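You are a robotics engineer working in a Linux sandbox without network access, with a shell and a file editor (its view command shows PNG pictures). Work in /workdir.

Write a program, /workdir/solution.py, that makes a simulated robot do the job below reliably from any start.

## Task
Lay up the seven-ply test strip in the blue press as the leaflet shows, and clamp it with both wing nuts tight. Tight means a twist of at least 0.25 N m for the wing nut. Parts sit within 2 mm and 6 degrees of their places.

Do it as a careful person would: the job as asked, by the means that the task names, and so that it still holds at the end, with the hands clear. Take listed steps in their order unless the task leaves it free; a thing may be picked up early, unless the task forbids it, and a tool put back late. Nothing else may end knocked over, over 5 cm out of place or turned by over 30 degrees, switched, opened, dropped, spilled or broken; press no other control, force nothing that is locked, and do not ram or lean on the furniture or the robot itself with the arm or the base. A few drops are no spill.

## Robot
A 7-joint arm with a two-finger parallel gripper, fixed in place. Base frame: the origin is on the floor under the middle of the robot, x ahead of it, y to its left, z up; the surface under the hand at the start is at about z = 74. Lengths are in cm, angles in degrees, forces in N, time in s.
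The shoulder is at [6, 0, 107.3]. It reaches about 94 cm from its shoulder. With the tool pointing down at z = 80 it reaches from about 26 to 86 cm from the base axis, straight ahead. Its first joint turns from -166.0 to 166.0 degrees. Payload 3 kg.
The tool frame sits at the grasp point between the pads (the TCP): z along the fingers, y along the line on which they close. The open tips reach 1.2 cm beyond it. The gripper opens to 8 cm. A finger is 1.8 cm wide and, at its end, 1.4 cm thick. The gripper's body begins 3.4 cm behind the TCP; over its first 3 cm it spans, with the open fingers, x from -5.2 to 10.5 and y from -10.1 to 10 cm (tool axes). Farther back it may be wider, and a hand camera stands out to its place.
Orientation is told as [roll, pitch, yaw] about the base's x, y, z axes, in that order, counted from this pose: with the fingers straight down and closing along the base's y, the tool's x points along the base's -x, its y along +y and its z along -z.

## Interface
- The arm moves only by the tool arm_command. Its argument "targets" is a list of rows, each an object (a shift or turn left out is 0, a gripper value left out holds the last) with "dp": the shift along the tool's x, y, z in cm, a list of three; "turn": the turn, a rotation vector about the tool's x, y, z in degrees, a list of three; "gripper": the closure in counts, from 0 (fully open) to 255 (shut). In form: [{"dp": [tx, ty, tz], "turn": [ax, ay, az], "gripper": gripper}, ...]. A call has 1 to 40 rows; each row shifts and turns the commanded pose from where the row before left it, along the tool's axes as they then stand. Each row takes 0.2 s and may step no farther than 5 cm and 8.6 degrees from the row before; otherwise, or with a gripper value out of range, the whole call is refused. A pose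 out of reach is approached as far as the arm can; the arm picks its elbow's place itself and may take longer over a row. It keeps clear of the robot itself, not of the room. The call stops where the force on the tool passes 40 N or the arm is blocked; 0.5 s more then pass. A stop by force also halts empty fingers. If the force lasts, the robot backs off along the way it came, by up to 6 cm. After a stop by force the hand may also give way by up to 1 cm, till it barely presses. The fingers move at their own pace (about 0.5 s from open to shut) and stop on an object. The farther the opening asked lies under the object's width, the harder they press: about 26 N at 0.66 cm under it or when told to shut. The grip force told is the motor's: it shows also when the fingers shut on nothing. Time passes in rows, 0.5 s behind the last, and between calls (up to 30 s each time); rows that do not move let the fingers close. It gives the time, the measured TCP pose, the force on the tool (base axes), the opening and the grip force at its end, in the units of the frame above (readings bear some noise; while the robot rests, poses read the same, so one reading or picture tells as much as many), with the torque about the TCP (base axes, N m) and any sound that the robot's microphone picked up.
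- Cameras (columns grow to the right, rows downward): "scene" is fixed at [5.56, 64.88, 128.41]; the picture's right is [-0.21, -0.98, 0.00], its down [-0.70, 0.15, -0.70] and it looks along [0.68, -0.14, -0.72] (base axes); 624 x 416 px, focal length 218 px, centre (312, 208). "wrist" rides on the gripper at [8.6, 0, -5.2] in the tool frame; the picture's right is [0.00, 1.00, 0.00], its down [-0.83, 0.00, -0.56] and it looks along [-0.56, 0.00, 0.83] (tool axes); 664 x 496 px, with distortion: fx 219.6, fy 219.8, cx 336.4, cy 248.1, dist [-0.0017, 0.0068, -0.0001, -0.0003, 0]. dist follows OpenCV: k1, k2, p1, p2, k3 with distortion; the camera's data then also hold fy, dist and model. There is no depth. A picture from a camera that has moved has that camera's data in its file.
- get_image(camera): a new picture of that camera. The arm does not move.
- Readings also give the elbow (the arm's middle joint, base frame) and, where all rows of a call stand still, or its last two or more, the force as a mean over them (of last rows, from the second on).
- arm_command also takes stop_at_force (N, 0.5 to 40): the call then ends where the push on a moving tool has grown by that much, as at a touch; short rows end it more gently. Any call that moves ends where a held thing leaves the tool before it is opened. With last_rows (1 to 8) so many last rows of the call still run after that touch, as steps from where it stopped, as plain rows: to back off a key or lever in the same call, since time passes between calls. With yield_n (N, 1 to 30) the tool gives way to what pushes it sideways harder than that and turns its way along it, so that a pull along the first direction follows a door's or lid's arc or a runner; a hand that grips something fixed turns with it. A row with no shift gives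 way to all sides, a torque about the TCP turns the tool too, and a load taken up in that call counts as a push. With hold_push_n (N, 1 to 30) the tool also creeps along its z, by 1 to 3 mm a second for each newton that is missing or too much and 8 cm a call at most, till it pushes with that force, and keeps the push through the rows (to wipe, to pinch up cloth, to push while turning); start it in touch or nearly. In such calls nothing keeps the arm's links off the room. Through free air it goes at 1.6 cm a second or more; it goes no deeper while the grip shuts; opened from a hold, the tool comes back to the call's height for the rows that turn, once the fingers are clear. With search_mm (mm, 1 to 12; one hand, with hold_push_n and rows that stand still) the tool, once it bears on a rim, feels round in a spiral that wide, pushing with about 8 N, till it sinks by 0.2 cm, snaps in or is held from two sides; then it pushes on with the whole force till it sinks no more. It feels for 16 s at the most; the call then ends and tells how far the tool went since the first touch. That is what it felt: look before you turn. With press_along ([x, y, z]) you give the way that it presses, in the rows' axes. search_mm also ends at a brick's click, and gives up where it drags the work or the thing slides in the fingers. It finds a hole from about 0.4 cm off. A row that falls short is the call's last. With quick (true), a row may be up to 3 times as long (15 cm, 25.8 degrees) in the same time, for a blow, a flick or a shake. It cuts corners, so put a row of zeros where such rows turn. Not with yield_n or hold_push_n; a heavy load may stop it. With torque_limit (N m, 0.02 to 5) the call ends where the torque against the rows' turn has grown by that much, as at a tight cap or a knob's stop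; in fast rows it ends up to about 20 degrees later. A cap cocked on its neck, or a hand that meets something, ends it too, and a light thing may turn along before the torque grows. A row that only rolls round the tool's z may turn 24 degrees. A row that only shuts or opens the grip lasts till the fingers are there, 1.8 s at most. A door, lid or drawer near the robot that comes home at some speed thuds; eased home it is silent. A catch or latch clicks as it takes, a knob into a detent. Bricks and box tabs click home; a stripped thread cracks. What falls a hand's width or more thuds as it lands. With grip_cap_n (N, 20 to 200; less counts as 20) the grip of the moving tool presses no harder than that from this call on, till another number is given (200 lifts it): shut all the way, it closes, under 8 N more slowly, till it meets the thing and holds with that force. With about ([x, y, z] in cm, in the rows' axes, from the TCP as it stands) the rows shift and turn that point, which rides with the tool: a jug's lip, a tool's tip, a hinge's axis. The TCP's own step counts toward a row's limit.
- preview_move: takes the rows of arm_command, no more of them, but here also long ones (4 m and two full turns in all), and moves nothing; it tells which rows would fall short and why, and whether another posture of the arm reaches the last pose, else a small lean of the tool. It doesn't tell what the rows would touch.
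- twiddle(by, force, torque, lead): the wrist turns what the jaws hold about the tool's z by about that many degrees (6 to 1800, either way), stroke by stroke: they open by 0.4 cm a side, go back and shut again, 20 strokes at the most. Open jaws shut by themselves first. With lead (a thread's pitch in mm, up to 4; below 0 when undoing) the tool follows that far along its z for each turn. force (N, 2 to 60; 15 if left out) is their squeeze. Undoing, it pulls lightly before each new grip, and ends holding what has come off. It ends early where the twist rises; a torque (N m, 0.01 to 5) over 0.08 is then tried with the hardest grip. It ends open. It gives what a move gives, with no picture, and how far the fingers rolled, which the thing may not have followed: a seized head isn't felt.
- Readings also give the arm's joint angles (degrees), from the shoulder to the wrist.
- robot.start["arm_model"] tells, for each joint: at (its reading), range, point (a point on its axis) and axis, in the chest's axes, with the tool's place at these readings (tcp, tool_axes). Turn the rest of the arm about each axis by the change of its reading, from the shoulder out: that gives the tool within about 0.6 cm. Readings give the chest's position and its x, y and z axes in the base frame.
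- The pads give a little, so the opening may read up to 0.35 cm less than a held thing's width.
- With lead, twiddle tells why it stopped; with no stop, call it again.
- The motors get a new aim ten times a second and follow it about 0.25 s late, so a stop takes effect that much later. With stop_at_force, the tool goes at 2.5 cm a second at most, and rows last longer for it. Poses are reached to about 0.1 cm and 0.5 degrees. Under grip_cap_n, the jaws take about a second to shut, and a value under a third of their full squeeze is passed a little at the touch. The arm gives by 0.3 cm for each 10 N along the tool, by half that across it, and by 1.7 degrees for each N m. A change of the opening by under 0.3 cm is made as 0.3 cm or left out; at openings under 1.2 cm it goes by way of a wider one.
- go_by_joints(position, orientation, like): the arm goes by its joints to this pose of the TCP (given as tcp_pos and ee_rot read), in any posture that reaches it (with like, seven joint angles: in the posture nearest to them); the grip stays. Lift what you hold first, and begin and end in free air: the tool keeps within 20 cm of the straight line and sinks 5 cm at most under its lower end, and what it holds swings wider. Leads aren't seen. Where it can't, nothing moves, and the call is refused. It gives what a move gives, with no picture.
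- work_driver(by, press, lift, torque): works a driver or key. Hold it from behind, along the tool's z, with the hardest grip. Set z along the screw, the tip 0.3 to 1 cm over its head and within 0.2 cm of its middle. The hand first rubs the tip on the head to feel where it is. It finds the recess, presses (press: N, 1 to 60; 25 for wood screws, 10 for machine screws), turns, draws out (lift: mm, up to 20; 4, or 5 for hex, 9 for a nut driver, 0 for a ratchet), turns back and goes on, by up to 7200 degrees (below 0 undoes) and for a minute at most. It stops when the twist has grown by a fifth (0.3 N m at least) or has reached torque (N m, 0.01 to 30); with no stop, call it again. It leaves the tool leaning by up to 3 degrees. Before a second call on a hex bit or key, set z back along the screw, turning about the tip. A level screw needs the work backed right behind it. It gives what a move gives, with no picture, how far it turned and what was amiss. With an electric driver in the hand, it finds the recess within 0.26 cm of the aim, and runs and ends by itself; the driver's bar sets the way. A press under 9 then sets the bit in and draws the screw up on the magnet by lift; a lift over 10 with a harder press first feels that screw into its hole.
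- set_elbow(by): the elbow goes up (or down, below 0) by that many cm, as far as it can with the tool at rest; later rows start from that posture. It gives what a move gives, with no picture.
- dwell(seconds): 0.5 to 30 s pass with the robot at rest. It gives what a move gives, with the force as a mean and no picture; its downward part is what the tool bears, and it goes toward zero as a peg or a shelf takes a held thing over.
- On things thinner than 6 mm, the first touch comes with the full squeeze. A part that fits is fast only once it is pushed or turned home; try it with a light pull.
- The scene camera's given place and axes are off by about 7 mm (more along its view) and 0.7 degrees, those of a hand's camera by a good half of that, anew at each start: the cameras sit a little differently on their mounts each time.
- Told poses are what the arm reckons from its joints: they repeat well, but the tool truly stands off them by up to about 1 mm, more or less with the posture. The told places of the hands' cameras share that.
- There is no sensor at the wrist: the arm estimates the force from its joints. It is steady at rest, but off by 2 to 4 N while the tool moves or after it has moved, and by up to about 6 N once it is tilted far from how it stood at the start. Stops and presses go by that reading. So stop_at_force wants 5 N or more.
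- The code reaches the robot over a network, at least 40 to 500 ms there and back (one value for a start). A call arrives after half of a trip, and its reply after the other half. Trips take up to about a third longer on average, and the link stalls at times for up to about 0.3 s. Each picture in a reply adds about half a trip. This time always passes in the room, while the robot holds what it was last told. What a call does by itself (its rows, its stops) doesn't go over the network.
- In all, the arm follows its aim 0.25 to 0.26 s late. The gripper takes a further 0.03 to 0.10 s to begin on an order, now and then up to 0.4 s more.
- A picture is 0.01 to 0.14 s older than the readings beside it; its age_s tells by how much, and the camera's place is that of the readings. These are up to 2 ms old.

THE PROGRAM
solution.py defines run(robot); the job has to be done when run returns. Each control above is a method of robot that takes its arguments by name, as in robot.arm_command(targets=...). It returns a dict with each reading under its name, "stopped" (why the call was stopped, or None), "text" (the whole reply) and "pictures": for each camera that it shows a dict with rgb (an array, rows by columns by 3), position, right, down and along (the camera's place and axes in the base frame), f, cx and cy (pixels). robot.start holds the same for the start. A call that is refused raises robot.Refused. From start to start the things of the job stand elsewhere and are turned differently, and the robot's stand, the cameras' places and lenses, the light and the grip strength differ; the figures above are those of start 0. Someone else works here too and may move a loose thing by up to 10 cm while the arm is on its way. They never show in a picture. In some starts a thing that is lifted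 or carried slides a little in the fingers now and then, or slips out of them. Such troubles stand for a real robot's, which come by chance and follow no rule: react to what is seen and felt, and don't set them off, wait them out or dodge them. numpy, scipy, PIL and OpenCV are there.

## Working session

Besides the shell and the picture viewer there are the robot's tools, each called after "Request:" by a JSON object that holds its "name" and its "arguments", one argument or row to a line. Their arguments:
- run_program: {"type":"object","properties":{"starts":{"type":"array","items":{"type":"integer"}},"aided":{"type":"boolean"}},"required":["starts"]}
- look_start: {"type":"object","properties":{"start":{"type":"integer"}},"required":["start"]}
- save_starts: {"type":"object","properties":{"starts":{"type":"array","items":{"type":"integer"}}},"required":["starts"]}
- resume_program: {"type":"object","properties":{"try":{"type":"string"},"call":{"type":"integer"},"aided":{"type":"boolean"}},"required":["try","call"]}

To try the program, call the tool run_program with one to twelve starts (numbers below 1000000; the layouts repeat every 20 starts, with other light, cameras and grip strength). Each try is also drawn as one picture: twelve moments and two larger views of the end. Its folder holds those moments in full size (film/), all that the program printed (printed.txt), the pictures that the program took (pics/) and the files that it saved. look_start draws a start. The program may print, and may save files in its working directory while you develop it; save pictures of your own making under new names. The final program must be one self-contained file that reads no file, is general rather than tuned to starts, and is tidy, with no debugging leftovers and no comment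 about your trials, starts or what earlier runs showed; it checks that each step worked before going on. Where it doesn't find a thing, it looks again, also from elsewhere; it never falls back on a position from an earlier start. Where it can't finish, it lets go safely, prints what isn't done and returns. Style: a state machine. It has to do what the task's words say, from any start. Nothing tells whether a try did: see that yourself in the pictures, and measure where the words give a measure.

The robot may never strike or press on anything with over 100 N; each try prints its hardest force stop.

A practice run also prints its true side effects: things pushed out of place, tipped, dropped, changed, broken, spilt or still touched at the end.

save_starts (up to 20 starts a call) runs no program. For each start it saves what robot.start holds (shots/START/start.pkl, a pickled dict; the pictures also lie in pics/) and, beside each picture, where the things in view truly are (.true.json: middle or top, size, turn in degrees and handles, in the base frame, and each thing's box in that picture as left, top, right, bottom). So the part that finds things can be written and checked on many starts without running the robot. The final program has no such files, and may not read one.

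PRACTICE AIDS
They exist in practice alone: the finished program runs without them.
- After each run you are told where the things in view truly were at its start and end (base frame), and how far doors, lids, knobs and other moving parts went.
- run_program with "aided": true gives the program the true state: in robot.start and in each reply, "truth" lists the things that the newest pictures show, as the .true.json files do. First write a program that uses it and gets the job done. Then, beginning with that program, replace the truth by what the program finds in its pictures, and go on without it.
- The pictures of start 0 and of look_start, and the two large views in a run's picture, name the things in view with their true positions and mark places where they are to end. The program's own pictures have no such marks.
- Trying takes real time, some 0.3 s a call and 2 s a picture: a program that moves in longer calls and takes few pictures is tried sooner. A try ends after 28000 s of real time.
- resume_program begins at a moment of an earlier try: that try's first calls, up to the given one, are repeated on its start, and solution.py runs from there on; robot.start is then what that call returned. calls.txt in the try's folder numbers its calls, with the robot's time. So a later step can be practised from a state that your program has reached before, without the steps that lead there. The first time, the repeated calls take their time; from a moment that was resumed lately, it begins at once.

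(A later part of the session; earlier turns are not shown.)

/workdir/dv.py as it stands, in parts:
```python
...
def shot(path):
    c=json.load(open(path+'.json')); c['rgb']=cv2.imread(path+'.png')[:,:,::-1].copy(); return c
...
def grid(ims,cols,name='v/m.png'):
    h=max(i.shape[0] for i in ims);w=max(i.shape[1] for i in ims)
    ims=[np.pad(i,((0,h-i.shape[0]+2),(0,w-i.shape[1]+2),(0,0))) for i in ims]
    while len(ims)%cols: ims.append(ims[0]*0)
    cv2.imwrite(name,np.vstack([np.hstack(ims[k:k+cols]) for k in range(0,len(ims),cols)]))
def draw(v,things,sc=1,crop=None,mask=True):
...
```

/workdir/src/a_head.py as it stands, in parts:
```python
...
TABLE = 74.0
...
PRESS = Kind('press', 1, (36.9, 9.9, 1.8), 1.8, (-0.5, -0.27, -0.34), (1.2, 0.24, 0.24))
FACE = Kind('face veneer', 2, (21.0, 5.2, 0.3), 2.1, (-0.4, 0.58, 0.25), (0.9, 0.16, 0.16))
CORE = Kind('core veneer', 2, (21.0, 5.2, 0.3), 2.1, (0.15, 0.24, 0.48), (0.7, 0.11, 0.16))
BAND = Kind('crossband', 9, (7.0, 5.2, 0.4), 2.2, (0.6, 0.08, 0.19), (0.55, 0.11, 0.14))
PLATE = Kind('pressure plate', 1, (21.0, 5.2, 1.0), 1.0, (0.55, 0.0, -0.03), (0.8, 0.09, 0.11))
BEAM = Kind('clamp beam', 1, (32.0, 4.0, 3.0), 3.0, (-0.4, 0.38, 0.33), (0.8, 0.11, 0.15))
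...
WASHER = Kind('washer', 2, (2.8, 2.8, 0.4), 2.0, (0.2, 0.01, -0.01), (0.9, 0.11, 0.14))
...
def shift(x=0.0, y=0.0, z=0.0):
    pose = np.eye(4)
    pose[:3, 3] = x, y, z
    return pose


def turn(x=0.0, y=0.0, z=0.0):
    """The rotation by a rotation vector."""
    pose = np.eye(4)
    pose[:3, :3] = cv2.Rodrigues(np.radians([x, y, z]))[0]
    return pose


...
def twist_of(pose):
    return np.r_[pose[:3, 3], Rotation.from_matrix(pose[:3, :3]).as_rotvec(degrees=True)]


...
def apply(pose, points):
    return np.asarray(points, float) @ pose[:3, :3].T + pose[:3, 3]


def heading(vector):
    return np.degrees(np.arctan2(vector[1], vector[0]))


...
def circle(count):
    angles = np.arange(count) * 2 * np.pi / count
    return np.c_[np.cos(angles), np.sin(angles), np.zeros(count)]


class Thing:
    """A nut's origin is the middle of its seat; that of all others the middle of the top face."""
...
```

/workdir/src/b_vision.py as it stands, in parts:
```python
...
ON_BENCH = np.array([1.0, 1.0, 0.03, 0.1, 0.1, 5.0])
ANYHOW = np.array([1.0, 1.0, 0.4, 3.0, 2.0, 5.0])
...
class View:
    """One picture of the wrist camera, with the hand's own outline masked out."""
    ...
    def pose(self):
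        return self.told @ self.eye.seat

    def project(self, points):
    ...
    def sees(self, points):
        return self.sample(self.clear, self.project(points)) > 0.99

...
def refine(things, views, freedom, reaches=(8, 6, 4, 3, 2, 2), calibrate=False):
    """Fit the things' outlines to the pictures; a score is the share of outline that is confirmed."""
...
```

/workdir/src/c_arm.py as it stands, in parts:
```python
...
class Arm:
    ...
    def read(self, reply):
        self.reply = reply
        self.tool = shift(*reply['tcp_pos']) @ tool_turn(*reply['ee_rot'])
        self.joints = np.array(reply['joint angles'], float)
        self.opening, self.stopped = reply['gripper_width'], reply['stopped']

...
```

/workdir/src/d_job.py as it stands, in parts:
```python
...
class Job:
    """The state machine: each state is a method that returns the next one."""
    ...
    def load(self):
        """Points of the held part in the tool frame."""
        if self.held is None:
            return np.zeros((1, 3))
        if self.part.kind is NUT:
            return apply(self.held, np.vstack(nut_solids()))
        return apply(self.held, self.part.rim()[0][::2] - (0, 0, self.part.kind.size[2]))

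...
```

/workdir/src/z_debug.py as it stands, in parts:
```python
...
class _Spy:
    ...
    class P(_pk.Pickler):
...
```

Request:
{"name": "run_program", "arguments": {
  "starts": [5,6]
}}

```text
start 5: the program ran to its end; ended at 460 s after 341 calls; force stops 0; side effects: press washer is still touched; picture: runs/007_start5/film.png
truly, at the start (base frame, cm): face veneer middle [41.6, -32.9, 75.9], turned -74.0 degrees; crossband middle [33.8, 57.6, 76.0], turned -91.0 degrees; crossband middle [34.1, 48.4, 76.0], turned -89.0 degrees; crossband middle [34.3, 39.2, 76.0], turned -90.0 degrees; core veneer middle [49.4, -30.4, 75.9], turned -72.0 degrees; crossband middle [42.1, 57.8, 76.0], turned -86.0 degrees; crossband middle [42.4, 48.6, 76.0], turned -88.0 degrees; crossband middle [42.6, 39.4, 76.0], turned -88.0 degrees; core veneer middle [65.1, -25.7, 75.9], turned -73.0 degrees; crossband middle [50.4, 58.0, 76.0], turned -91.0 degrees; crossband middle [50.7, 48.8, 76.0], turned -90.0 degrees; crossband middle [50.9, 39.6, 76.0], turned -87.0 degrees; face veneer middle [57.2, -27.8, 75.9], turned -73.0 degrees; pressure plate middle [34.0, 3.0, 74.5], turned -98.0 degrees; clamp beam middle [43.3, 8.5, 75.5], turned -88.0 degrees; thick washer middle [62.4, 58.7, 75.8], turned -93.0 degrees
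truly, at the end (base frame, cm): pressure plate middle [53.4, 9.0, 78.5], turned -90.0 degrees; clamp beam middle [53.4, 9.1, 80.5], turned -90.0 degrees; thick washer middle [62.1, 58.9, 75.8], turned -91.0 degrees; nut board middle [61.9, 48.8, 74.8], turned -93.0 degrees; wide stick board middle [42.4, 48.6, 74.9], turned -88.0 degrees; taped trimmings bundle middle [93.0, 51.0, 75.6], turned -90.0 degrees; folded grey work shorts middle [45.7, 92.9, 74.8], turned -91.0 degrees; folded grey work shorts middle [45.2, 93.6, 76.4], turned -89.0 degrees
EXC Trouble('the grip missed the washer') laid 16 t 460.2

start 6: the program ran to its end; ended at 66 s after 33 calls; force stops 0; side effects: none; picture: runs/007_start6/film.png
truly, at the start (base frame, cm): face veneer middle [58.2, 3.5, 75.9], turned -71.0 degrees; crossband middle [-1.4, 59.3, 76.0], turned -52.0 degrees; crossband middle [4.7, 52.4, 76.0], turned -49.0 degrees; crossband middle [10.7, 45.4, 76.0], turned -50.0 degrees; core veneer middle [65.9, 6.4, 75.9], turned -69.0 degrees; crossband middle [4.9, 64.7, 76.0], turned -47.0 degrees; crossband middle [10.9, 57.8, 76.0], turned -49.0 degrees; crossband middle [17.0, 50.8, 76.0], turned -49.0 degrees; core veneer middle [81.3, 12.0, 75.9], turned -70.0 degrees; crossband middle [11.2, 70.2, 76.0], turned -52.0 degrees; crossband middle [17.2, 63.2, 76.0], turned -51.0 degrees; crossband middle [23.2, 56.3, 76.0], turned -47.0 degrees; face veneer middle [73.5, 9.4, 75.9], turned -70.0 degrees; pressure plate middle [27.8, 27.4, 74.5], turned -48.0 degrees; clamp beam middle [39.9, 27.4, 75.5], turned -40.0 degrees; thick washer middle [25.8, 74.9, 75.8], turned -48.0 degrees
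truly, at the end (base frame, cm): face veneer middle [47.9, 37.5, 78.4], turned -34.0 degrees; crossband middle [-1.4, 59.3, 76.0], turned -52.0 degrees; crossband middle [4.7, 52.4, 76.0], turned -49.0 degrees; crossband middle [10.7, 45.4, 76.0], turned -50.0 degrees; crossband middle [4.9, 64.7, 76.0], turned -47.0 degrees; crossband middle [10.9, 57.8, 76.0], turned -49.0 degrees; crossband middle [17.0, 50.8, 76.0], turned -49.0 degrees; core veneer middle [81.3, 12.0, 75.9], turned -70.0 degrees; crossband middle [11.2, 70.2, 76.0], turned -52.0 degrees; crossband middle [17.2, 63.2, 76.0], turned -51.0 degrees; crossband middle [23.2, 56.3, 76.0], turned -47.0 degrees; pressure plate middle [27.8, 27.4, 74.5], turned -48.0 degrees; clamp beam middle [39.9, 27.4, 75.5], turned -40.0 degrees; thick washer middle [25.8, 74.9, 75.8], turned -48.0 degrees; thick washer middle [29.6, 70.5, 75.8], turned -48.0 degrees; wing nut middle [36.7, 61.1, 75.8], turned -155.0 degrees
EXC Trouble('the move was stopped: the held thing left the tool; the commanded pose is now the measured one') laid 0 t 65.8
```

```bash
cd /workdir; ls runs/007_start5 runs/007_start5/*/ | head -20; L=$(find runs/007_start5 -name log.txt); grep -v -e '^   ' -e '^==' -e '  spot' $L | cut -c1-170 | awk 'NR<32 || NR>85'; tail -32 $(find runs/007_start6 -name log.txt) | grep -v view | cut -c1-230 | head -22
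```

```text
runs/007_start5:
calls.txt
film
film.png
log.txt
pics
printed.txt
solution.py
states.pkl

runs/007_start5/film/:
00_0s.png
01_36s.png
02_62s.png
03_88s.png
04_111s.png
05_138s.png
06_164s.png
07_208s.png
08_258s.png
  seat [ 0.12  0.3  -0.15 -0.35 -0.07 -0.19] press [53.42  9.08 76.03  0.03  0.   90.1 ] [(203, 0.85), (309, 0.96), (203, 0.8), (342, 0.92)]
  press [53.41  9.08 76.03  0.04 -0.01 90.09] [(145, 0.81), (208, 0.95), (145, 0.73), (208, 0.92)]
  stock 11 [('cross', [42.4, 48.6, 76.6]), ('cross', [34.3, 39.2, 76.6]), ('cross', [34.1, 48.4, 76.6]), ('cross', [50.6, 48.9, 76.6]), ('cross', [50.9, 39.7, 76.5]), ('c
  grip face veneer 0.12846830481892993 (array([-1.3,  0. ,  0.7,  0. ,  0. ,  0. ]), 180, 6.6)
  high [ 41.59 -32.65  76.45   0.32  -0.2  106.16] [(15, 1.0), (40, 1.0), (15, 1.0), (40, 1.0)]
  low [ 41.6  -32.64  76.4   -0.05  -0.8  106.15] [(30, 1.0), (80, 1.0), (30, 1.0), (80, 1.0)]
  held [ 1.34  0.   -0.69 -0.1  -0.2  -0.15]
  in hand [ 1.34  0.03 -0.72  0.12 -0.03 -0.2 ] [(0, 0), (27, 0.93), (15, 1.0), (28, 1.0)]
  in hand [ 1.31 -0.01 -0.72  0.19 -0.1  -0.27] [(0, 0), (26, 1.0), (15, 1.0), (28, 0.96)]
  let go [  0.04  -0.03   0.61  -0.16  -0.17 179.94]
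  placed face veneer of ply 1 [-0.03  0.06  0.26  0.08  0.19 -0.09] [(15, 1.0), (40, 0.97), (15, 1.0), (40, 0.9)]
  grip crossband 0.014612105972589167 (array([0. , 0. , 0.6, 0. , 0. , 0. ]), 0, 6.6)
  high [34.32 38.98 76.64  0.02  0.02 90.48] [(15, 1.0), (21, 1.0), (0, 0), (21, 1.0)]
  low [34.3  39.05 76.53 -0.25  0.33 90.54] [(30, 1.0), (42, 1.0), (0, 0), (42, 1.0)]
  held [-0.08  0.   -0.58 -0.1  -0.   -0.16]
  in hand [ 0.   -0.09 -0.58 -1.28  0.02  0.18] [(15, 1.0), (4, 1.0), (15, 1.0), (4, 1.0)]
  in hand [-0.   -0.1  -0.6  -1.54  0.15  0.17] [(15, 1.0), (4, 1.0), (15, 1.0), (4, 1.0)]
  let go [ 7.04 -0.05  0.97  0.16  0.05  0.28]
  placed crossband 1 of ply 2 [ 0.04 -0.06  0.2  -0.03  0.3  -0.04] [(15, 0.87), (21, 0.81), (0, 0), (21, 1.0)]
  grip crossband 0.0005308963227403751 (array([0. , 0. , 0.6, 0. , 0. , 0. ]), 0, 6.6)
  high [42.57 39.22 76.65 -0.01  0.04 91.84] [(15, 1.0), (21, 1.0), (0, 0), (21, 1.0)]
  low [42.57 39.28 76.55 -0.2   0.18 91.79] [(30, 1.0), (42, 1.0), (0, 0), (42, 1.0)]
  held [-0.    0.   -0.62  0.1   0.2   0.09]
  in hand [ 0.09 -0.07 -0.6  -1.06  0.07  0.45] [(15, 1.0), (4, 1.0), (15, 1.0), (3, 1.0)]
  in hand [ 0.06 -0.08 -0.6  -1.28  0.1   0.44] [(15, 1.0), (4, 1.0), (15, 1.0), (3, 1.0)]
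  let go [ 0.07 -0.05  1.04 -0.18  0.1   0.05]
  placed crossband 2 of ply 2 [-0.06 -0.09  0.21  0.03  0.05 -0.47] [(15, 0.33), (21, 0.86), (0, 0), (21, 1.0)]
  grip crossband 0.02163644365953052 (array([0. , 0. , 0.6, 0. , 0. , 0. ]), 0, 6.6)
  high [34.05 48.14 76.63  0.05  0.01 91.61] [(15, 1.0), (21, 1.0), (0, 0), (21, 1.0)]
  low [34.04 48.18 76.56  0.25 -0.38 91.57] [(30, 1.0), (42, 1.0), (0, 0), (42, 1.0)]
  held [ 0.03  0.   -0.63  0.1   0.   -0.23]
  low [42.07 57.68 76.51 -0.61  0.49 94.14] [(30, 1.0), (42, 1.0), (0, 0), (42, 1.0)]
  held [ 0.02  0.   -0.59 -0.1   0.1  -0.26]
  in hand [ 0.06 -0.09 -0.53 -1.79  0.3   0.21] [(15, 1.0), (4, 1.0), (15, 0.87), (3, 1.0)]
  in hand [ 0.34 -0.07 -0.61 -1.    1.29  0.05] [(15, 0.47), (4, 1.0), (15, 0.67), (2, 1.0)]
  let go [ 0.11 -0.06  2.41 -0.    0.19  0.17]
  placed crossband 2 of ply 6 [-0.22 -0.07  0.14 -0.01  0.45 -0.1 ] [(15, 1.0), (21, 0.9), (0, 0), (21, 1.0)]
  grip crossband 0.013927577082610061 (array([0. , 0. , 0.6, 0. , 0. , 0. ]), 0, 6.6)
  high [50.35 57.85 76.62 -0.   -0.02 89.32] [(15, 1.0), (21, 1.0), (0, 0), (21, 1.0)]
  low [50.35 57.93 76.51 -0.24  0.7  89.35] [(30, 1.0), (42, 1.0), (0, 0), (42, 1.0)]
  held [ 0.    0.   -0.66  0.    0.   -0.05]
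  in hand [ 0.05 -0.   -0.66 -0.76 -0.07 -0.02] [(15, 1.0), (4, 1.0), (15, 0.67), (4, 1.0)]
  in hand [ 0.01 -0.   -0.65 -0.99  0.04 -0.12] [(15, 1.0), (4, 1.0), (15, 1.0), (4, 1.0)]
  let go [  -6.98   -0.02    2.44    0.54    0.14 -179.81]
  placed crossband 3 of ply 6 [-0.04  0.    0.15  0.01  0.52  0.1 ] [(15, 1.0), (21, 1.0), (0, 0), (21, 0.9)]
  grip face veneer 0.15129362567520085 (array([-1.3,  0. ,  0.7,  0. ,  0. ,  0. ]), 180, 6.6)
  high [ 57.18 -27.58  76.43   0.27  -0.19 106.66] [(15, 1.0), (40, 1.0), (15, 0.73), (40, 1.0)]
  low [ 57.19 -27.6   76.42   0.01  -0.42 106.64] [(30, 1.0), (80, 1.0), (30, 0.87), (80, 1.0)]
  held [ 1.3   0.   -0.67 -0.   -0.1   0.14]
  in hand [ 1.34  0.04 -0.71  0.56 -0.01  0.08] [(0, 0), (26, 0.96), (15, 1.0), (29, 1.0)]
  in hand [ 1.28  0.03 -0.67  0.66  0.06  0.12] [(0, 0), (27, 1.0), (15, 1.0), (28, 0.93)]
  let go [   0.04    0.      2.73    0.25   -0.25 -179.97]
  placed face veneer of ply 7 [-0.02  0.03  0.15  0.    0.3   0.03] [(15, 1.0), (40, 0.93), (15, 1.0), (40, 0.9)]
  grip pressure plate 3.4534305434877903 (array([ 5.4 ,  0.  ,  0.55,  0.  , 16.  ,  0.  ]), 0, 6.6)
  high [34.06  3.08 75.27 -0.   -0.05 81.8 ] [(15, 1.0), (40, 1.0), (15, 1.0), (40, 1.0)]
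  low [34.07  3.06 75.28  0.05 -0.27 81.84] [(30, 1.0), (75, 1.0), (15, 1.0), (75, 1.0)]
  held [ -5.08   0.    -1.98  -0.12 -15.7    0.15]
  in hand [ -5.11  -0.1   -1.9   -0.04 -15.7   -0.02] [(15, 1.0), (22, 1.0), (0, 0), (22, 1.0)]
  in hand [ -5.11  -0.06  -1.92   0.15 -15.76  -0.11] [(15, 1.0), (22, 1.0), (0, 0), (22, 1.0)]
  let go [ 0.01 -0.03  3.52  0.23 -0.16 -0.05]
  placed pressure plate [-0.04 -0.04  0.2  -0.07 -0.2   0.02] [(15, 1.0), (39, 1.0), (0, 0), (39, 1.0)]
  grip clamp beam 1.8072826908325759 (array([-4.6 ,  0.  ,  0.21,  0.  ,  8.  ,  0.  ]), 0, 5.4)
  high [43.33  8.56 77.19  0.16 -0.22 92.06] [(12, 1.0), (40, 1.0), (12, 1.0), (40, 0.97)]
  low [43.34  8.53 77.18  0.38 -0.06 92.05] [(12, 1.0), (71, 1.0), (24, 1.0), (71, 0.99)]
  held [ 4.62  0.    0.48 -0.08 -8.   -0.24]
  in hand [ 4.62 -0.11  0.49 -0.43 -8.12  0.17] [(0, 0), (14, 1.0), (0, 0), (12, 1.0)]
  in hand [ 4.61 -0.1   0.51 -0.4  -8.1   0.16] [(0, 0), (13, 1.0), (0, 0), (12, 1.0)]
  let go [-0.02  0.08  6.44  0.1   0.2  -0.15]
  placed clamp beam [ 0.02 -0.07 -0.06  0.07 -0.13 -0.02] [(0, 0), (36, 0.97), (12, 1.0), (36, 0.72)]
  grip washer 0.014016129737260694 (array([0.  , 0.  , 0.84, 0.  , 0.  , 0.  ]), 80, 4.199999999999999)
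  high [62.04 52.91 76.4   0.01 -0.    0.  ] [(10, 1.0), (10, 1.0), (3, 1.0), (4, 1.0)]
  low [62.07 52.99 76.24 -0.82  0.36  0.  ] [(20, 1.0), (20, 1.0), (3, 1.0), (7, 1.0)]
  held [-0.01  0.   -0.78  0.    0.   -0.1 ]
  in hand [-0.12 -0.04 -0.79 -0.06 -0.38 -0.1 ] [(5, 1.0), (3, 1.0), (4, 0.75), (3, 1.0)]
  in hand [-0.03 -0.04 -0.8  -0.05 -0.16 -0.1 ] [(5, 1.0), (4, 1.0), (4, 0.25), (3, 0.67)]
  let go [ 13.78  -0.03   8.12  -0.19  -0.12 -29.89]
  placed washer 1 [ 0.07 -0.12  0.07  0.   -0.19  0.  ] [(10, 1.0), (2, 1.0), (2, 1.0), (10, 1.0)]
  grip washer 0.8125132849999184 (array([ 0.  ,  0.  ,  0.95,  0.  , -8.  ,  0.  ]), 80, 4.199999999999999)
  high [62.33 58.63 76.34  0.   -0.    0.  ] [(10, 1.0), (10, 1.0), (2, 1.0), (4, 1.0)]
  low [62.33 58.69 76.21  0.7   0.41  0.  ] [(20, 1.0), (20, 1.0), (6, 1.0), (9, 1.0)]
Traceback (most recent call last):
  File "solution.py", line 1063, in run
  File "solution.py", line 645, in run
  File "solution.py", line 927, in grasp
<run_path>.Trouble: the grip missed the washer

  high [ 58.24   3.42  76.39   0.02  -0.02 109.56] [(15, 1.0), (40, 1.0), (15, 1.0), (40, 1.0)]
   #26 arm t=56 p=[58.72, 2.27, 87.6] r=[-0.1, 0.0, 109.6] F=[0.7, 2.9, 0.5] T=[-0.36, 0.02, 0.07] w=6.60 g=0  mean force: [2.08, 3.56, -0.18] | joints allow a turn about the tool's z of: [260.0, -110.0]
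   #27 arm t=58 p=[58.65, 2.16, 80.62] r=[-0.1, 0.0, 109.6] F=[2.2, 3.0, -0.4] T=[-0.32, -0.04, 0.11] w=6.60 g=0  joints allow a turn about the tool's z of: [270.0, -140.0]
   #28 pic
  low [ 58.23   3.43  76.39   0.36   0.44 109.55] [(30, 1.0), (80, 1.0), (30, 1.0), (80, 1.0)]
== grasp [0 laid] after call 28 t=58 cpu=23
   #29 arm t=60 p=[58.71, 2.21, 77.12] r=[-0.1, 0.0, 109.6] F=[-0.9, 1.2, 2.3] T=[0.06, -0.12, -0.05] w=6.60 g=0  joints allow a turn about the tool's z of: [270.0, -140.0]
   #30 arm t=62 p=[58.7, 2.2, 77.09] r=[-0.1, 0.0, 109.6] F=[-1.4, 1.5, 2.2] T=[0.03, -0.15, -0.08] w=5.09 g=38  mean force: [-1.36, 1.44, 2.16] | joints allow a turn about the tool's z of: [270.0, -140.0]
  held [ 1.32  0.   -0.7   0.1   0.   -0.05]
   #31 pic
   #32 arm t=64 p=[58.62, 2.16, 87.5] r=[0.0, -0.1, 109.6] F=[-0.4, 2.7, 1.0] T=[-0.41, -0.21, -0.13] w=5.09 g=38  joints allow a turn about the tool's z of: [260.0, -110.0]
== carry [0 laid] after call 32 t=64 cpu=23
   #33 go_ t=66 p=[47.8, 34.51, 87.55] r=[0.1, 0.7, 133.6] F=[-0.3, 2.5, 1.5] T=[-0.33, -0.05, -0.02] w=0.00 g=24 STOP the held thing left the tool; the commanded pose is now the measured one stopped: the held thing left the tool;
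Traceback (most recent call last):
  File "solution.py", line 1063, in run
    else: job.run()
          ~~~~~~~^^
  File "solution.py", line 645, in run
    state = state()
  File "solution.py", line 948, in carry
    self.travel(hover(self.goal @ inv(self.held)))
    ~~~~~~~~~~~^^^^^^^^^^^^^^^^^^^^^^^^^^^^^^^^^^^
```

View /workdir/runs/007_start5/film.png

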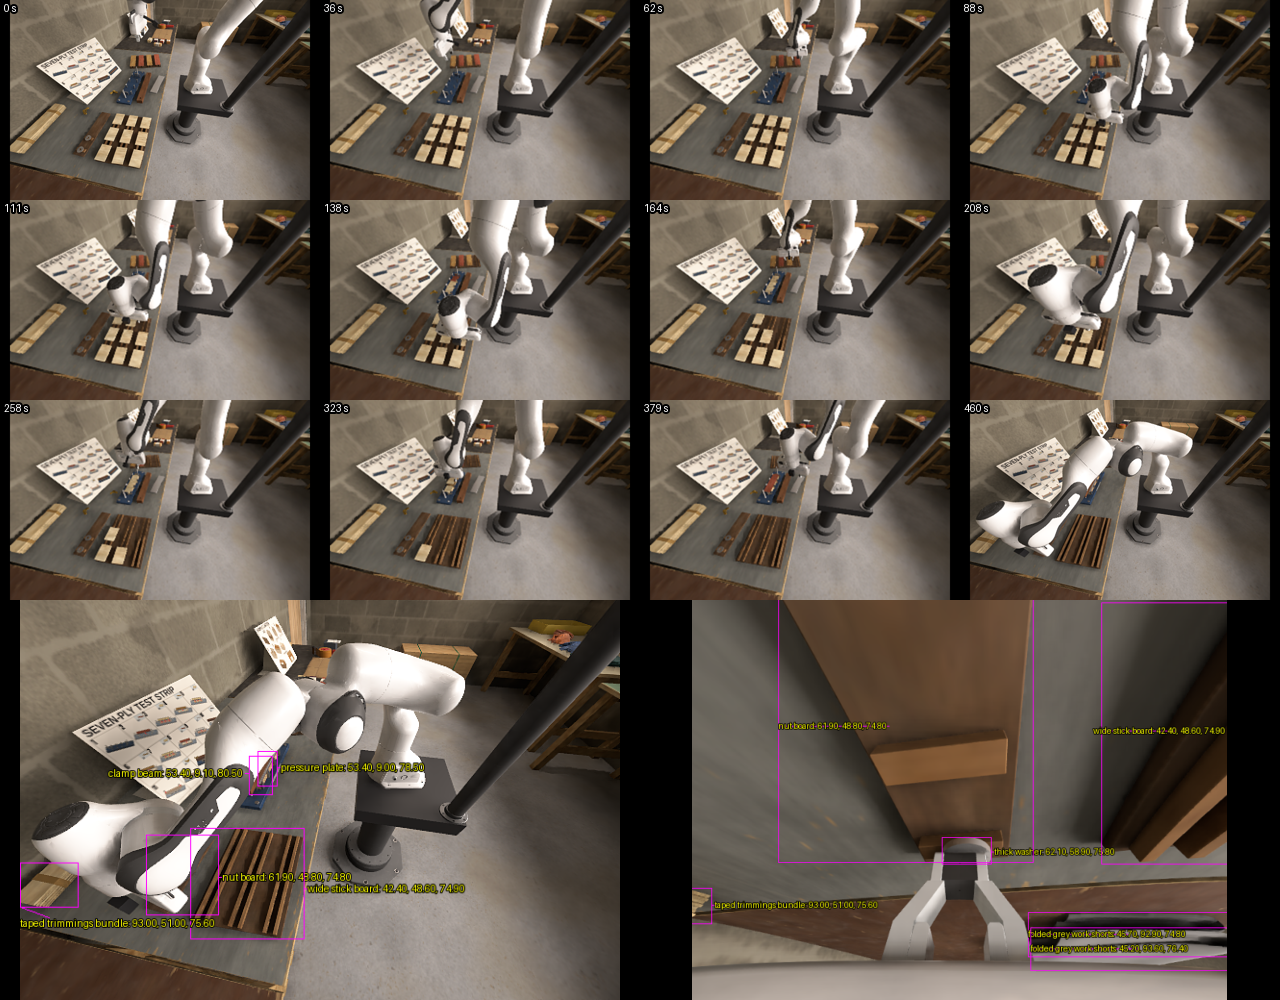

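```bash
cd /workdir; L=runs/007_start5/log.txt; python - <<'E'
import re
L=open('/workdir/runs/007_start5/log.txt').read().split('\n'); last=None
o=[]
for l in L:
    m=re.match(r'   #(\d+) pic',l)
    if m: last=m.group(1)
    if l.startswith('  placed') : o.append('P'+last)
    if l.startswith('  in hand') : o.append('h'+last)
print(' '.join(o))
E
ls runs/007_start5/pics | grep png | sed -n '14,24p' | tr '\n' ' '; grep -A22 '== mount \[15' $L | grep -v view | cut -c1-150
```

```text
h34 h36 P42 h53 h55 P61 h72 h74 P80 h91 h93 P101 h112 h114 P123 h134 h136 P142 h153 h155 P165 h176 h178 P184 h195 h197 P202 h213 h215 P221 h232 h234 P240 h251 h253 P259 h270 h272 P276 h287 h289 P294 h305 h307 P316 h327 h329 P334
031_wrist.png 034_wrist.png 038_wrist.png 042_wrist.png 044_wrist.png 051_wrist.png 054_wrist.png 057_wrist.png 061_wrist.png 064_wrist.png 067_wrist.png == mount [15 laid] after call 327 t=441 cpu=35
   #328 arm t=442 p=[53.33, 22.87, 84.83] r=[-0.1, 0.0, 60.3] F=[-2.6, 1.2, 1.4] T=[-0.07, -0.4, 0.15] w=2.57 g=37  joints allow a turn about the tool
   #329 pic
  in hand [-0.03 -0.04 -0.8  -0.05 -0.16 -0.1 ] [(5, 1.0), (4, 1.0), (4, 0.25), (3, 0.67)]
   #330 arm t=444 p=[53.4, 22.91, 84.91] r=[-0.1, 0.0, 60.3] F=[-2.1, 0.2, 0.0] T=[-0.02, -0.4, 0.04] w=2.57 g=36  joints allow a turn about the tool'
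   #331 arm t=445 p=[53.39, 22.9, 84.72] r=[-0.1, 0.0, 60.3] F=[-2.5, 0.4, 0.1] T=[0.07, -0.43, -0.09] w=2.57 g=37 STOP stopped in row 1: the force on
  let go [ 13.78  -0.03   8.12  -0.19  -0.12 -29.89]
== release [15 laid] after call 331 t=445 cpu=35
   #332 arm t=446 p=[53.27, 22.9, 84.72] r=[-0.1, 0.0, 60.3] F=[-2.5, 0.2, 0.9] T=[0.13, -0.36, -0.04] w=3.87 g=0  mean force: [-2.47, 0.2, 0.43] | jo
   #333 arm t=447 p=[53.27, 22.89, 87.58] r=[-0.1, 0.0, 60.3] F=[-1.4, -0.7, 1.7] T=[0.1, -0.27, -0.29] w=3.87 g=0  joints allow a turn about the tool
== inspect [15 laid] after call 333 t=447 cpu=35
   #334 pic
  placed washer 1 [ 0.07 -0.12  0.07  0.   -0.19  0.  ] [(10, 1.0), (2, 1.0), (2, 1.0), (10, 1.0)]
== choose [16 laid] after call 334 t=447 cpu=35
  grip washer 0.8125132849999184 (array([ 0.  ,  0.  ,  0.95,  0.  , -8.  ,  0.  ]), 80, 4.199999999999999)
== approach [16 laid] after call 334 t=447 cpu=39
   #335 go_ t=454 p=[62.3, 58.82, 87.63] r=[0.2, -7.9, 80.1] F=[-2.5, -0.9, 0.4] T=[0.2, -0.49, -0.04] w=3.87 g=0  
   #336 pic
  high [62.33 58.63 76.34  0.   -0.    0.  ] [(10, 1.0), (10, 1.0), (2, 1.0), (4, 1.0)]
   #337 arm t=455 p=[62.31, 58.81, 87.64] r=[0.2, -7.9, 80.1] F=[-2.4, -0.8, 0.3] T=[0.2, -0.47, -0.06] w=4.17 g=0  mean force: [-2.44, -0.93, 0.26] |
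```

```bash
cd /workdir; grep '#331' runs/007_start5/log.txt; head -30 runs/007_start5/calls.txt | tail -8 | cut -c1-150; tail -4 runs/007_start5/calls.txt | cut -c1-150;  ls runs/007_start5/pics | grep png | cut -c1-3| tr '\n' ' '; echo; grep ' pic' runs/007_start5/log.txt | cut -d' ' -f4 | tr '\n' ' '
```

```text
   #331 arm t=445 p=[53.39, 22.9, 84.72] r=[-0.1, 0.0, 60.3] F=[-2.5, 0.4, 0.1] T=[0.07, -0.43, -0.09] w=2.57 g=37 STOP stopped in row 1: the force on the tool changed by as much as was asked; the commanded pose now lies on the row's line, as far along as the tool got joints allow a turn about the tool's z of: [190.0, -210.0] | stopped in row 1: the force on the tool changed by as much as was asked; the commanded pose now lies on the row's line, as far along as the tool got
23 44.5 s get_image
24 56.7 s go_by_joints
25 56.9 s get_image
26 58.1 s arm_command
27 59.4 s arm_command
28 59.6 s get_image
29 61.8 s arm_command
30 63.4 s arm_command
338 456.6 s arm_command
339 456.8 s get_image
340 459.1 s arm_command
341 460.2 s arm_command
000 000 003 006 008 010 013 016 018 021 023 026 028 031 034 038 042 044 051 054 057 061 064 067 074 077 080 084 088 090 097 100 103 107 110 113 122 124 127 131 134 136 146 149 152 155 159 161 167 170 173 176 180 182 193 195 198 202 205 207 214 216 219 222 226 228 233 235 239 242 245 247 254 256 259 262 265 268 274 276 279 282 286 288 294 296 299 303 306 308 312 315 318 321 324 326 331 334 337 340 343 345 355 357 360 363 366 368 374 376 379 
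#3 #5 #7 #9 #11 #13 #15 #17 #19 #21 #23 #25 #28 #31 #34 #36 #42 #44 #47 #50 #53 #55 #61 #63 #66 #69 #72 #74 #80 #82 #85 #88 #91 #93 #101 #103 #106 #109 #112 #114 #123 #125 #128 #131 #134 #136 #142 #144 #147 #150 #153 #155 #165 #167 #170 #173 #176 #178 #184 #186 #189 #192 #195 #197 #202 #204 #207 #210 #213 #215 #221 #223 #226 #229 #232 #234 #240 #242 #245 #248 #251 #253 #259 #261 #264 #267 #270 #272 #276 #278 #281 #284 #287 #289 #294 #296 #299 #302 #305 #307 #316 #318 #321 #324 #327 #329 #334 #336 #339 
```

```bash
cd /workdir; cat >> dv.py <<'E'
import re,io
class Run:
    def __init__(s,name):
        s.dir=glob.glob('/workdir/runs/'+name)[0]; L=open(s.dir+'/log.txt').read().split('\n')
        V=[l.split(None,2)[1:] for l in L if l.startswith('   view')]; F=sorted(glob.glob(s.dir+'/pics/*wrist.png'))
        F=F[len(F)-len(V):]
        s.meta={int(v[0]):(f[:-4],np.vstack([np.reshape(json.loads(v[1].rsplit(' ',1)[0]),(3,4)),[0,0,0,1]]),float(v[1].rsplit(' ',1)[1])) for v,f in zip(V,F)}
        s.S=pickle.load(open(s.dir+'/states.pkl','rb')); s.eye=s.state(10**9)[1]['eye']
    def state(s,n,name=None):
        class U(pickle.Unpickler):
            def persistent_load(self,k): return globals()[k]
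        return U(io.BytesIO([x for x in s.S if x[0]<=n and name in (None,x[1])][-1][3])).load()
    def job(s,n,name=None):
        d,a,nm=s.state(n,name)
        class R: start=pickle.load(open('/workdir/shots/0/start.pkl','rb')); Refused=KeyError
        j=Job(R); j.__dict__.update(d); j.arm.__dict__.update(a); j.log=print; j.arm.eye=s.eye; return j
    def view(s,n):
        f,T,op=s.meta[n]; T[:3,:3]=Rotation.from_matrix(T[:3,:3]).as_matrix(); return View(s.eye,shot(f),T,op)
    def show(s,ns,things=(),cols=3,sc=1,crop=None):
        ims=[]
        for n in ns:
            im=draw(s.view(n),things,sc,crop,False).copy(); cv2.putText(im,str(n),(4,18),0,.6,(0,255,0),2); ims.append(im)
        grid(ims,cols)
E
python - <<'E'
from dv import *
r=Run('007_start5'); r.show([36,55,80,101,259,294,307,329,334])
E
```

```text
(no output)
```

View /workdir/v/m.png

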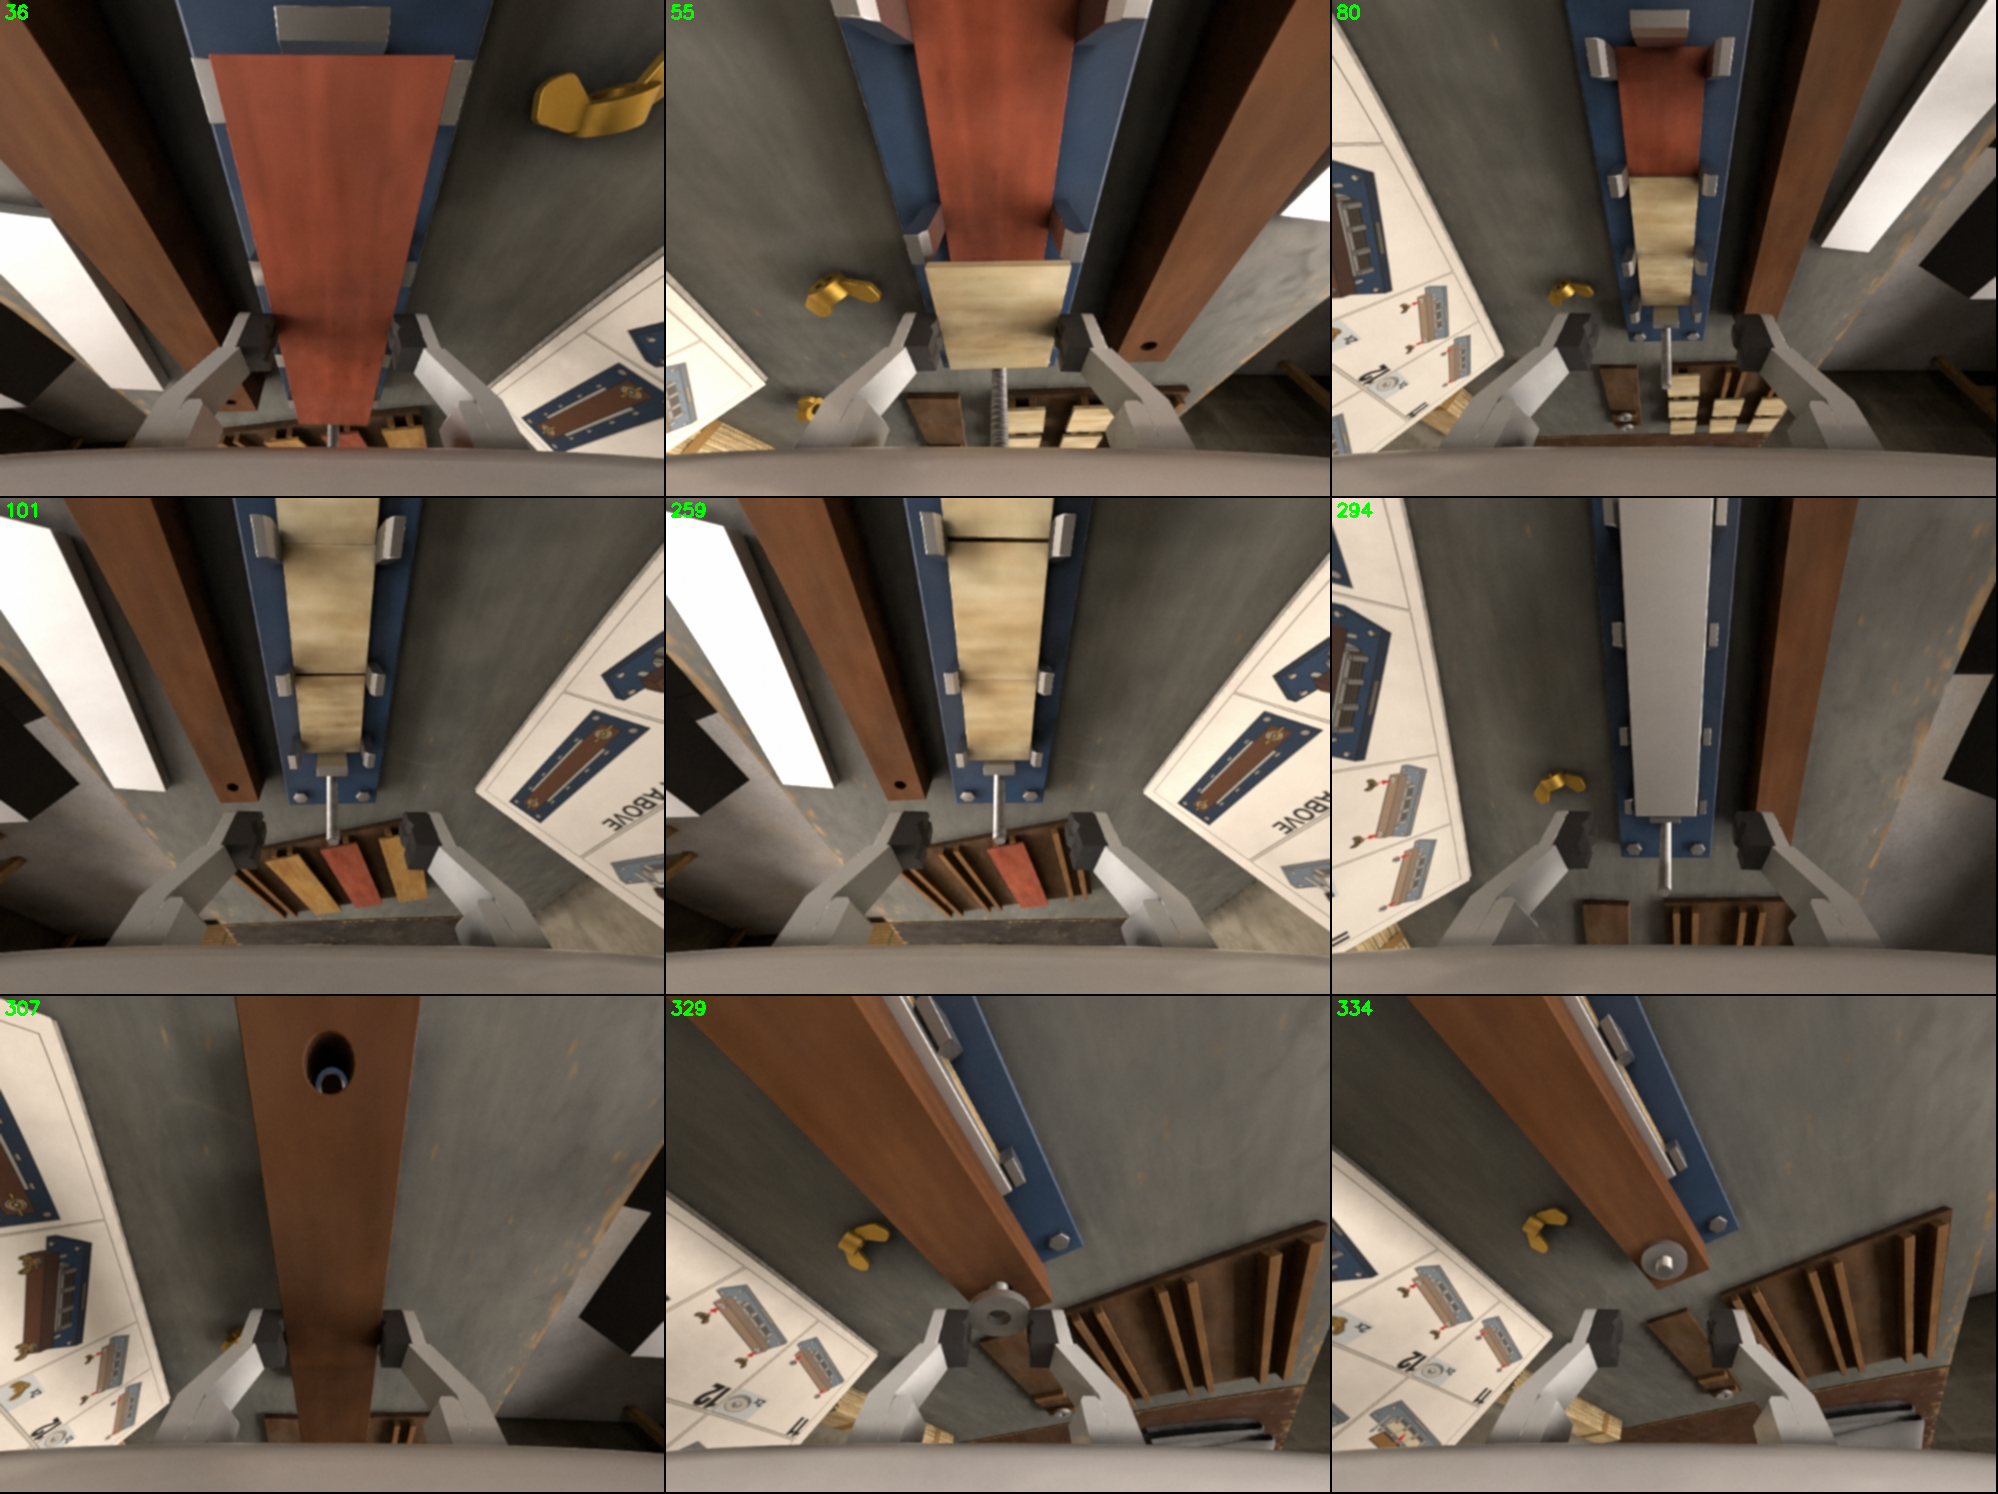

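```bash
cd /workdir; cat > t3.py <<'E'
from dv import *
import dv
def level(t): return shift(*t.pose[:2,3],TABLE+t.kind.top)@turn(z=heading(t.pose[:3,0]))
for nm in ('007_start5','007_start6'):
  r=Run(nm); j=r.job(25,'choose'); Vs=[r.view(n) for n in sorted(r.meta) if n<24]
  for size,top in (((37,10,1.6),1.6),):
    r.eye.seat=np.eye(4); K=PRESS._replace(size=size,top=top); dv.PRESS=K; P=Thing(K,j.press.pose); T=[P]+[t for t in j.things if t.kind in (FACE,CORE,BAND,PLATE,BEAM)]
    for t in T: t.pose=level(t)
    refine(T,Vs,ON_BENCH,calibrate=True); print(twist_of(r.eye.seat),twist_of(P.pose),P.dbg,[round(t.pose[2,3],2) for t in T[1:]])
    refine([P],Vs[5:],ANYHOW,(3,2,2)); print(twist_of(P.pose),P.dbg)
  if nm=='007_start5':
    print('free z by close views')
    for n,k in ((25,FACE),(44,BAND),(63,BAND),(103,CORE),(278,PLATE),(296,BEAM),(318,WASHER),(336,WASHER)):
        t=r.job(n+3).part; t=Thing(k,t.pose); refine([t],[r.view(n),r.view(n+3)],ANYHOW,(8,5,3,2,2)); print(k.name,twist_of(t.pose),t.dbg)
    for n,k,z in ((42,FACE,75.9),(276,FACE,78),(294,PLATE,79),(316,BEAM,82)):
        t=Thing(k,shift(*P.pose[:2,3],z)@turn(z=90)); refine([t],[r.view(n)],ANYHOW,(8,5,3,2,2)); print('placed',k.name,twist_of(t.pose),t.dbg)
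    pickle.dump((r.eye.seat,P.pose),open('seat5.pkl','wb'))
    ims=[]
    for n in (13,15,17,19,21,23):
        v=r.view(n)
        for x in (-1,1):
            C=P.pose@shift(x*13.8); c=v.project(apply(C,(0,0,6)))
            if not v.sees(apply(C,[(0,0,7.5)]))[0] or c[1]<45 or not 45<c[0]<620: continue
            im=draw(v,[],4,None,False).copy()
            for z,col in ((7.5,(0,255,0)),(7.9,(0,0,255)),(0,(255,255,0))):
                for p in (v.project(apply(C,circle(16)*.5+(0,0,z)))+.5)*4-.5: cv2.circle(im,(int(round(p[0])),int(round(p[1]))),1,col,-1)
            ims.append(im[int(c[1]-45)*4:int(c[1]+45)*4,int(c[0]-45)*4:int(c[0]+45)*4])
    grid(ims,4)
E
python t3.py
```

```text
[ 0.12  0.14  0.19 -0.38 -0.06 -0.21] [53.43  9.09 75.61  0.04  0.02 90.12] [(210, 0.9), (310, 0.94), (210, 0.9), (342, 0.93)] [np.float64(76.22), np.float64(76.21), np.float64(76.22), np.float64(76.22), np.float64(76.21), np.float64(76.22), np.float64(76.2), np.float64(76.22), np.float64(76.21), np.float64(76.06), np.float64(76.08), np.float64(76.09), np.float64(76.1), np.float64(76.95), np.float64(74.95)]
[53.43  9.09 75.61  0.31  0.27 90.11] [(150, 0.89), (208, 0.92), (150, 0.88), (208, 0.93)]
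free z by close views
face veneer [ 41.62 -32.7   76.04  -0.1   -0.82 106.17] [(30, 1.0), (80, 1.0), (30, 1.0), (80, 1.0)]
crossband [34.29 39.11 76.17 -0.25  0.36 90.57] [(30, 1.0), (42, 1.0), (0, 0), (42, 1.0)]
crossband [42.57 39.34 76.19 -0.22  0.18 91.81] [(30, 1.0), (42, 1.0), (0, 0), (42, 1.0)]
core veneer [ 49.42 -30.21  76.07   0.35   0.12 107.66] [(30, 1.0), (80, 1.0), (30, 1.0), (80, 1.0)]
pressure plate [34.06  3.03 74.91  0.06 -0.28 81.86] [(30, 1.0), (75, 1.0), (15, 1.0), (75, 1.0)]
clamp beam [43.34  8.54 76.82  0.41 -0.08 92.08] [(12, 1.0), (71, 1.0), (24, 1.0), (71, 0.99)]
washer [62.08 53.05 75.88 -0.94  0.37  0.  ] [(20, 1.0), (20, 1.0), (3, 1.0), (7, 1.0)]
washer [62.35 58.79 75.87  0.71  0.37  0.01] [(20, 1.0), (20, 1.0), (6, 1.0), (9, 1.0)]
placed face veneer [53.47  9.04 76.06  0.09 -0.62 90.02] [(15, 1.0), (40, 0.9), (15, 0.93), (40, 0.97)]
placed face veneer [53.44  9.03 78.01  0.29 -0.32 90.14] [(15, 1.0), (40, 0.95), (15, 1.0), (40, 0.95)]
placed pressure plate [53.45  8.95 79.07  0.17 -0.4  90.14] [(15, 1.0), (39, 1.0), (0, 0), (39, 1.0)]
placed clamp beam [53.47  9.11 81.75  0.24  0.14 90.1 ] [(0, 0), (36, 0.97), (12, 1.0), (36, 0.72)]
[-0.58 -0.04  0.37 -0.21  0.25  0.44] [ 45.62  37.11  75.64   0.04   0.   135.07] [(210, 0.93), (251, 0.98), (210, 0.89), (338, 0.94)] [np.float64(76.2), np.float64(74.96), np.float64(76.2), np.float64(76.2), np.float64(76.2), np.float64(76.2), np.float64(76.2), np.float64(76.19), np.float64(76.22), np.float64(76.2), np.float64(76.96), np.float64(76.1), np.float64(76.1), np.float64(76.11), np.float64(76.1)]
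[ 45.62  37.12  75.66   0.11   0.08 135.05] [(150, 0.92), (207, 0.96), (150, 0.86), (207, 0.95)]
```

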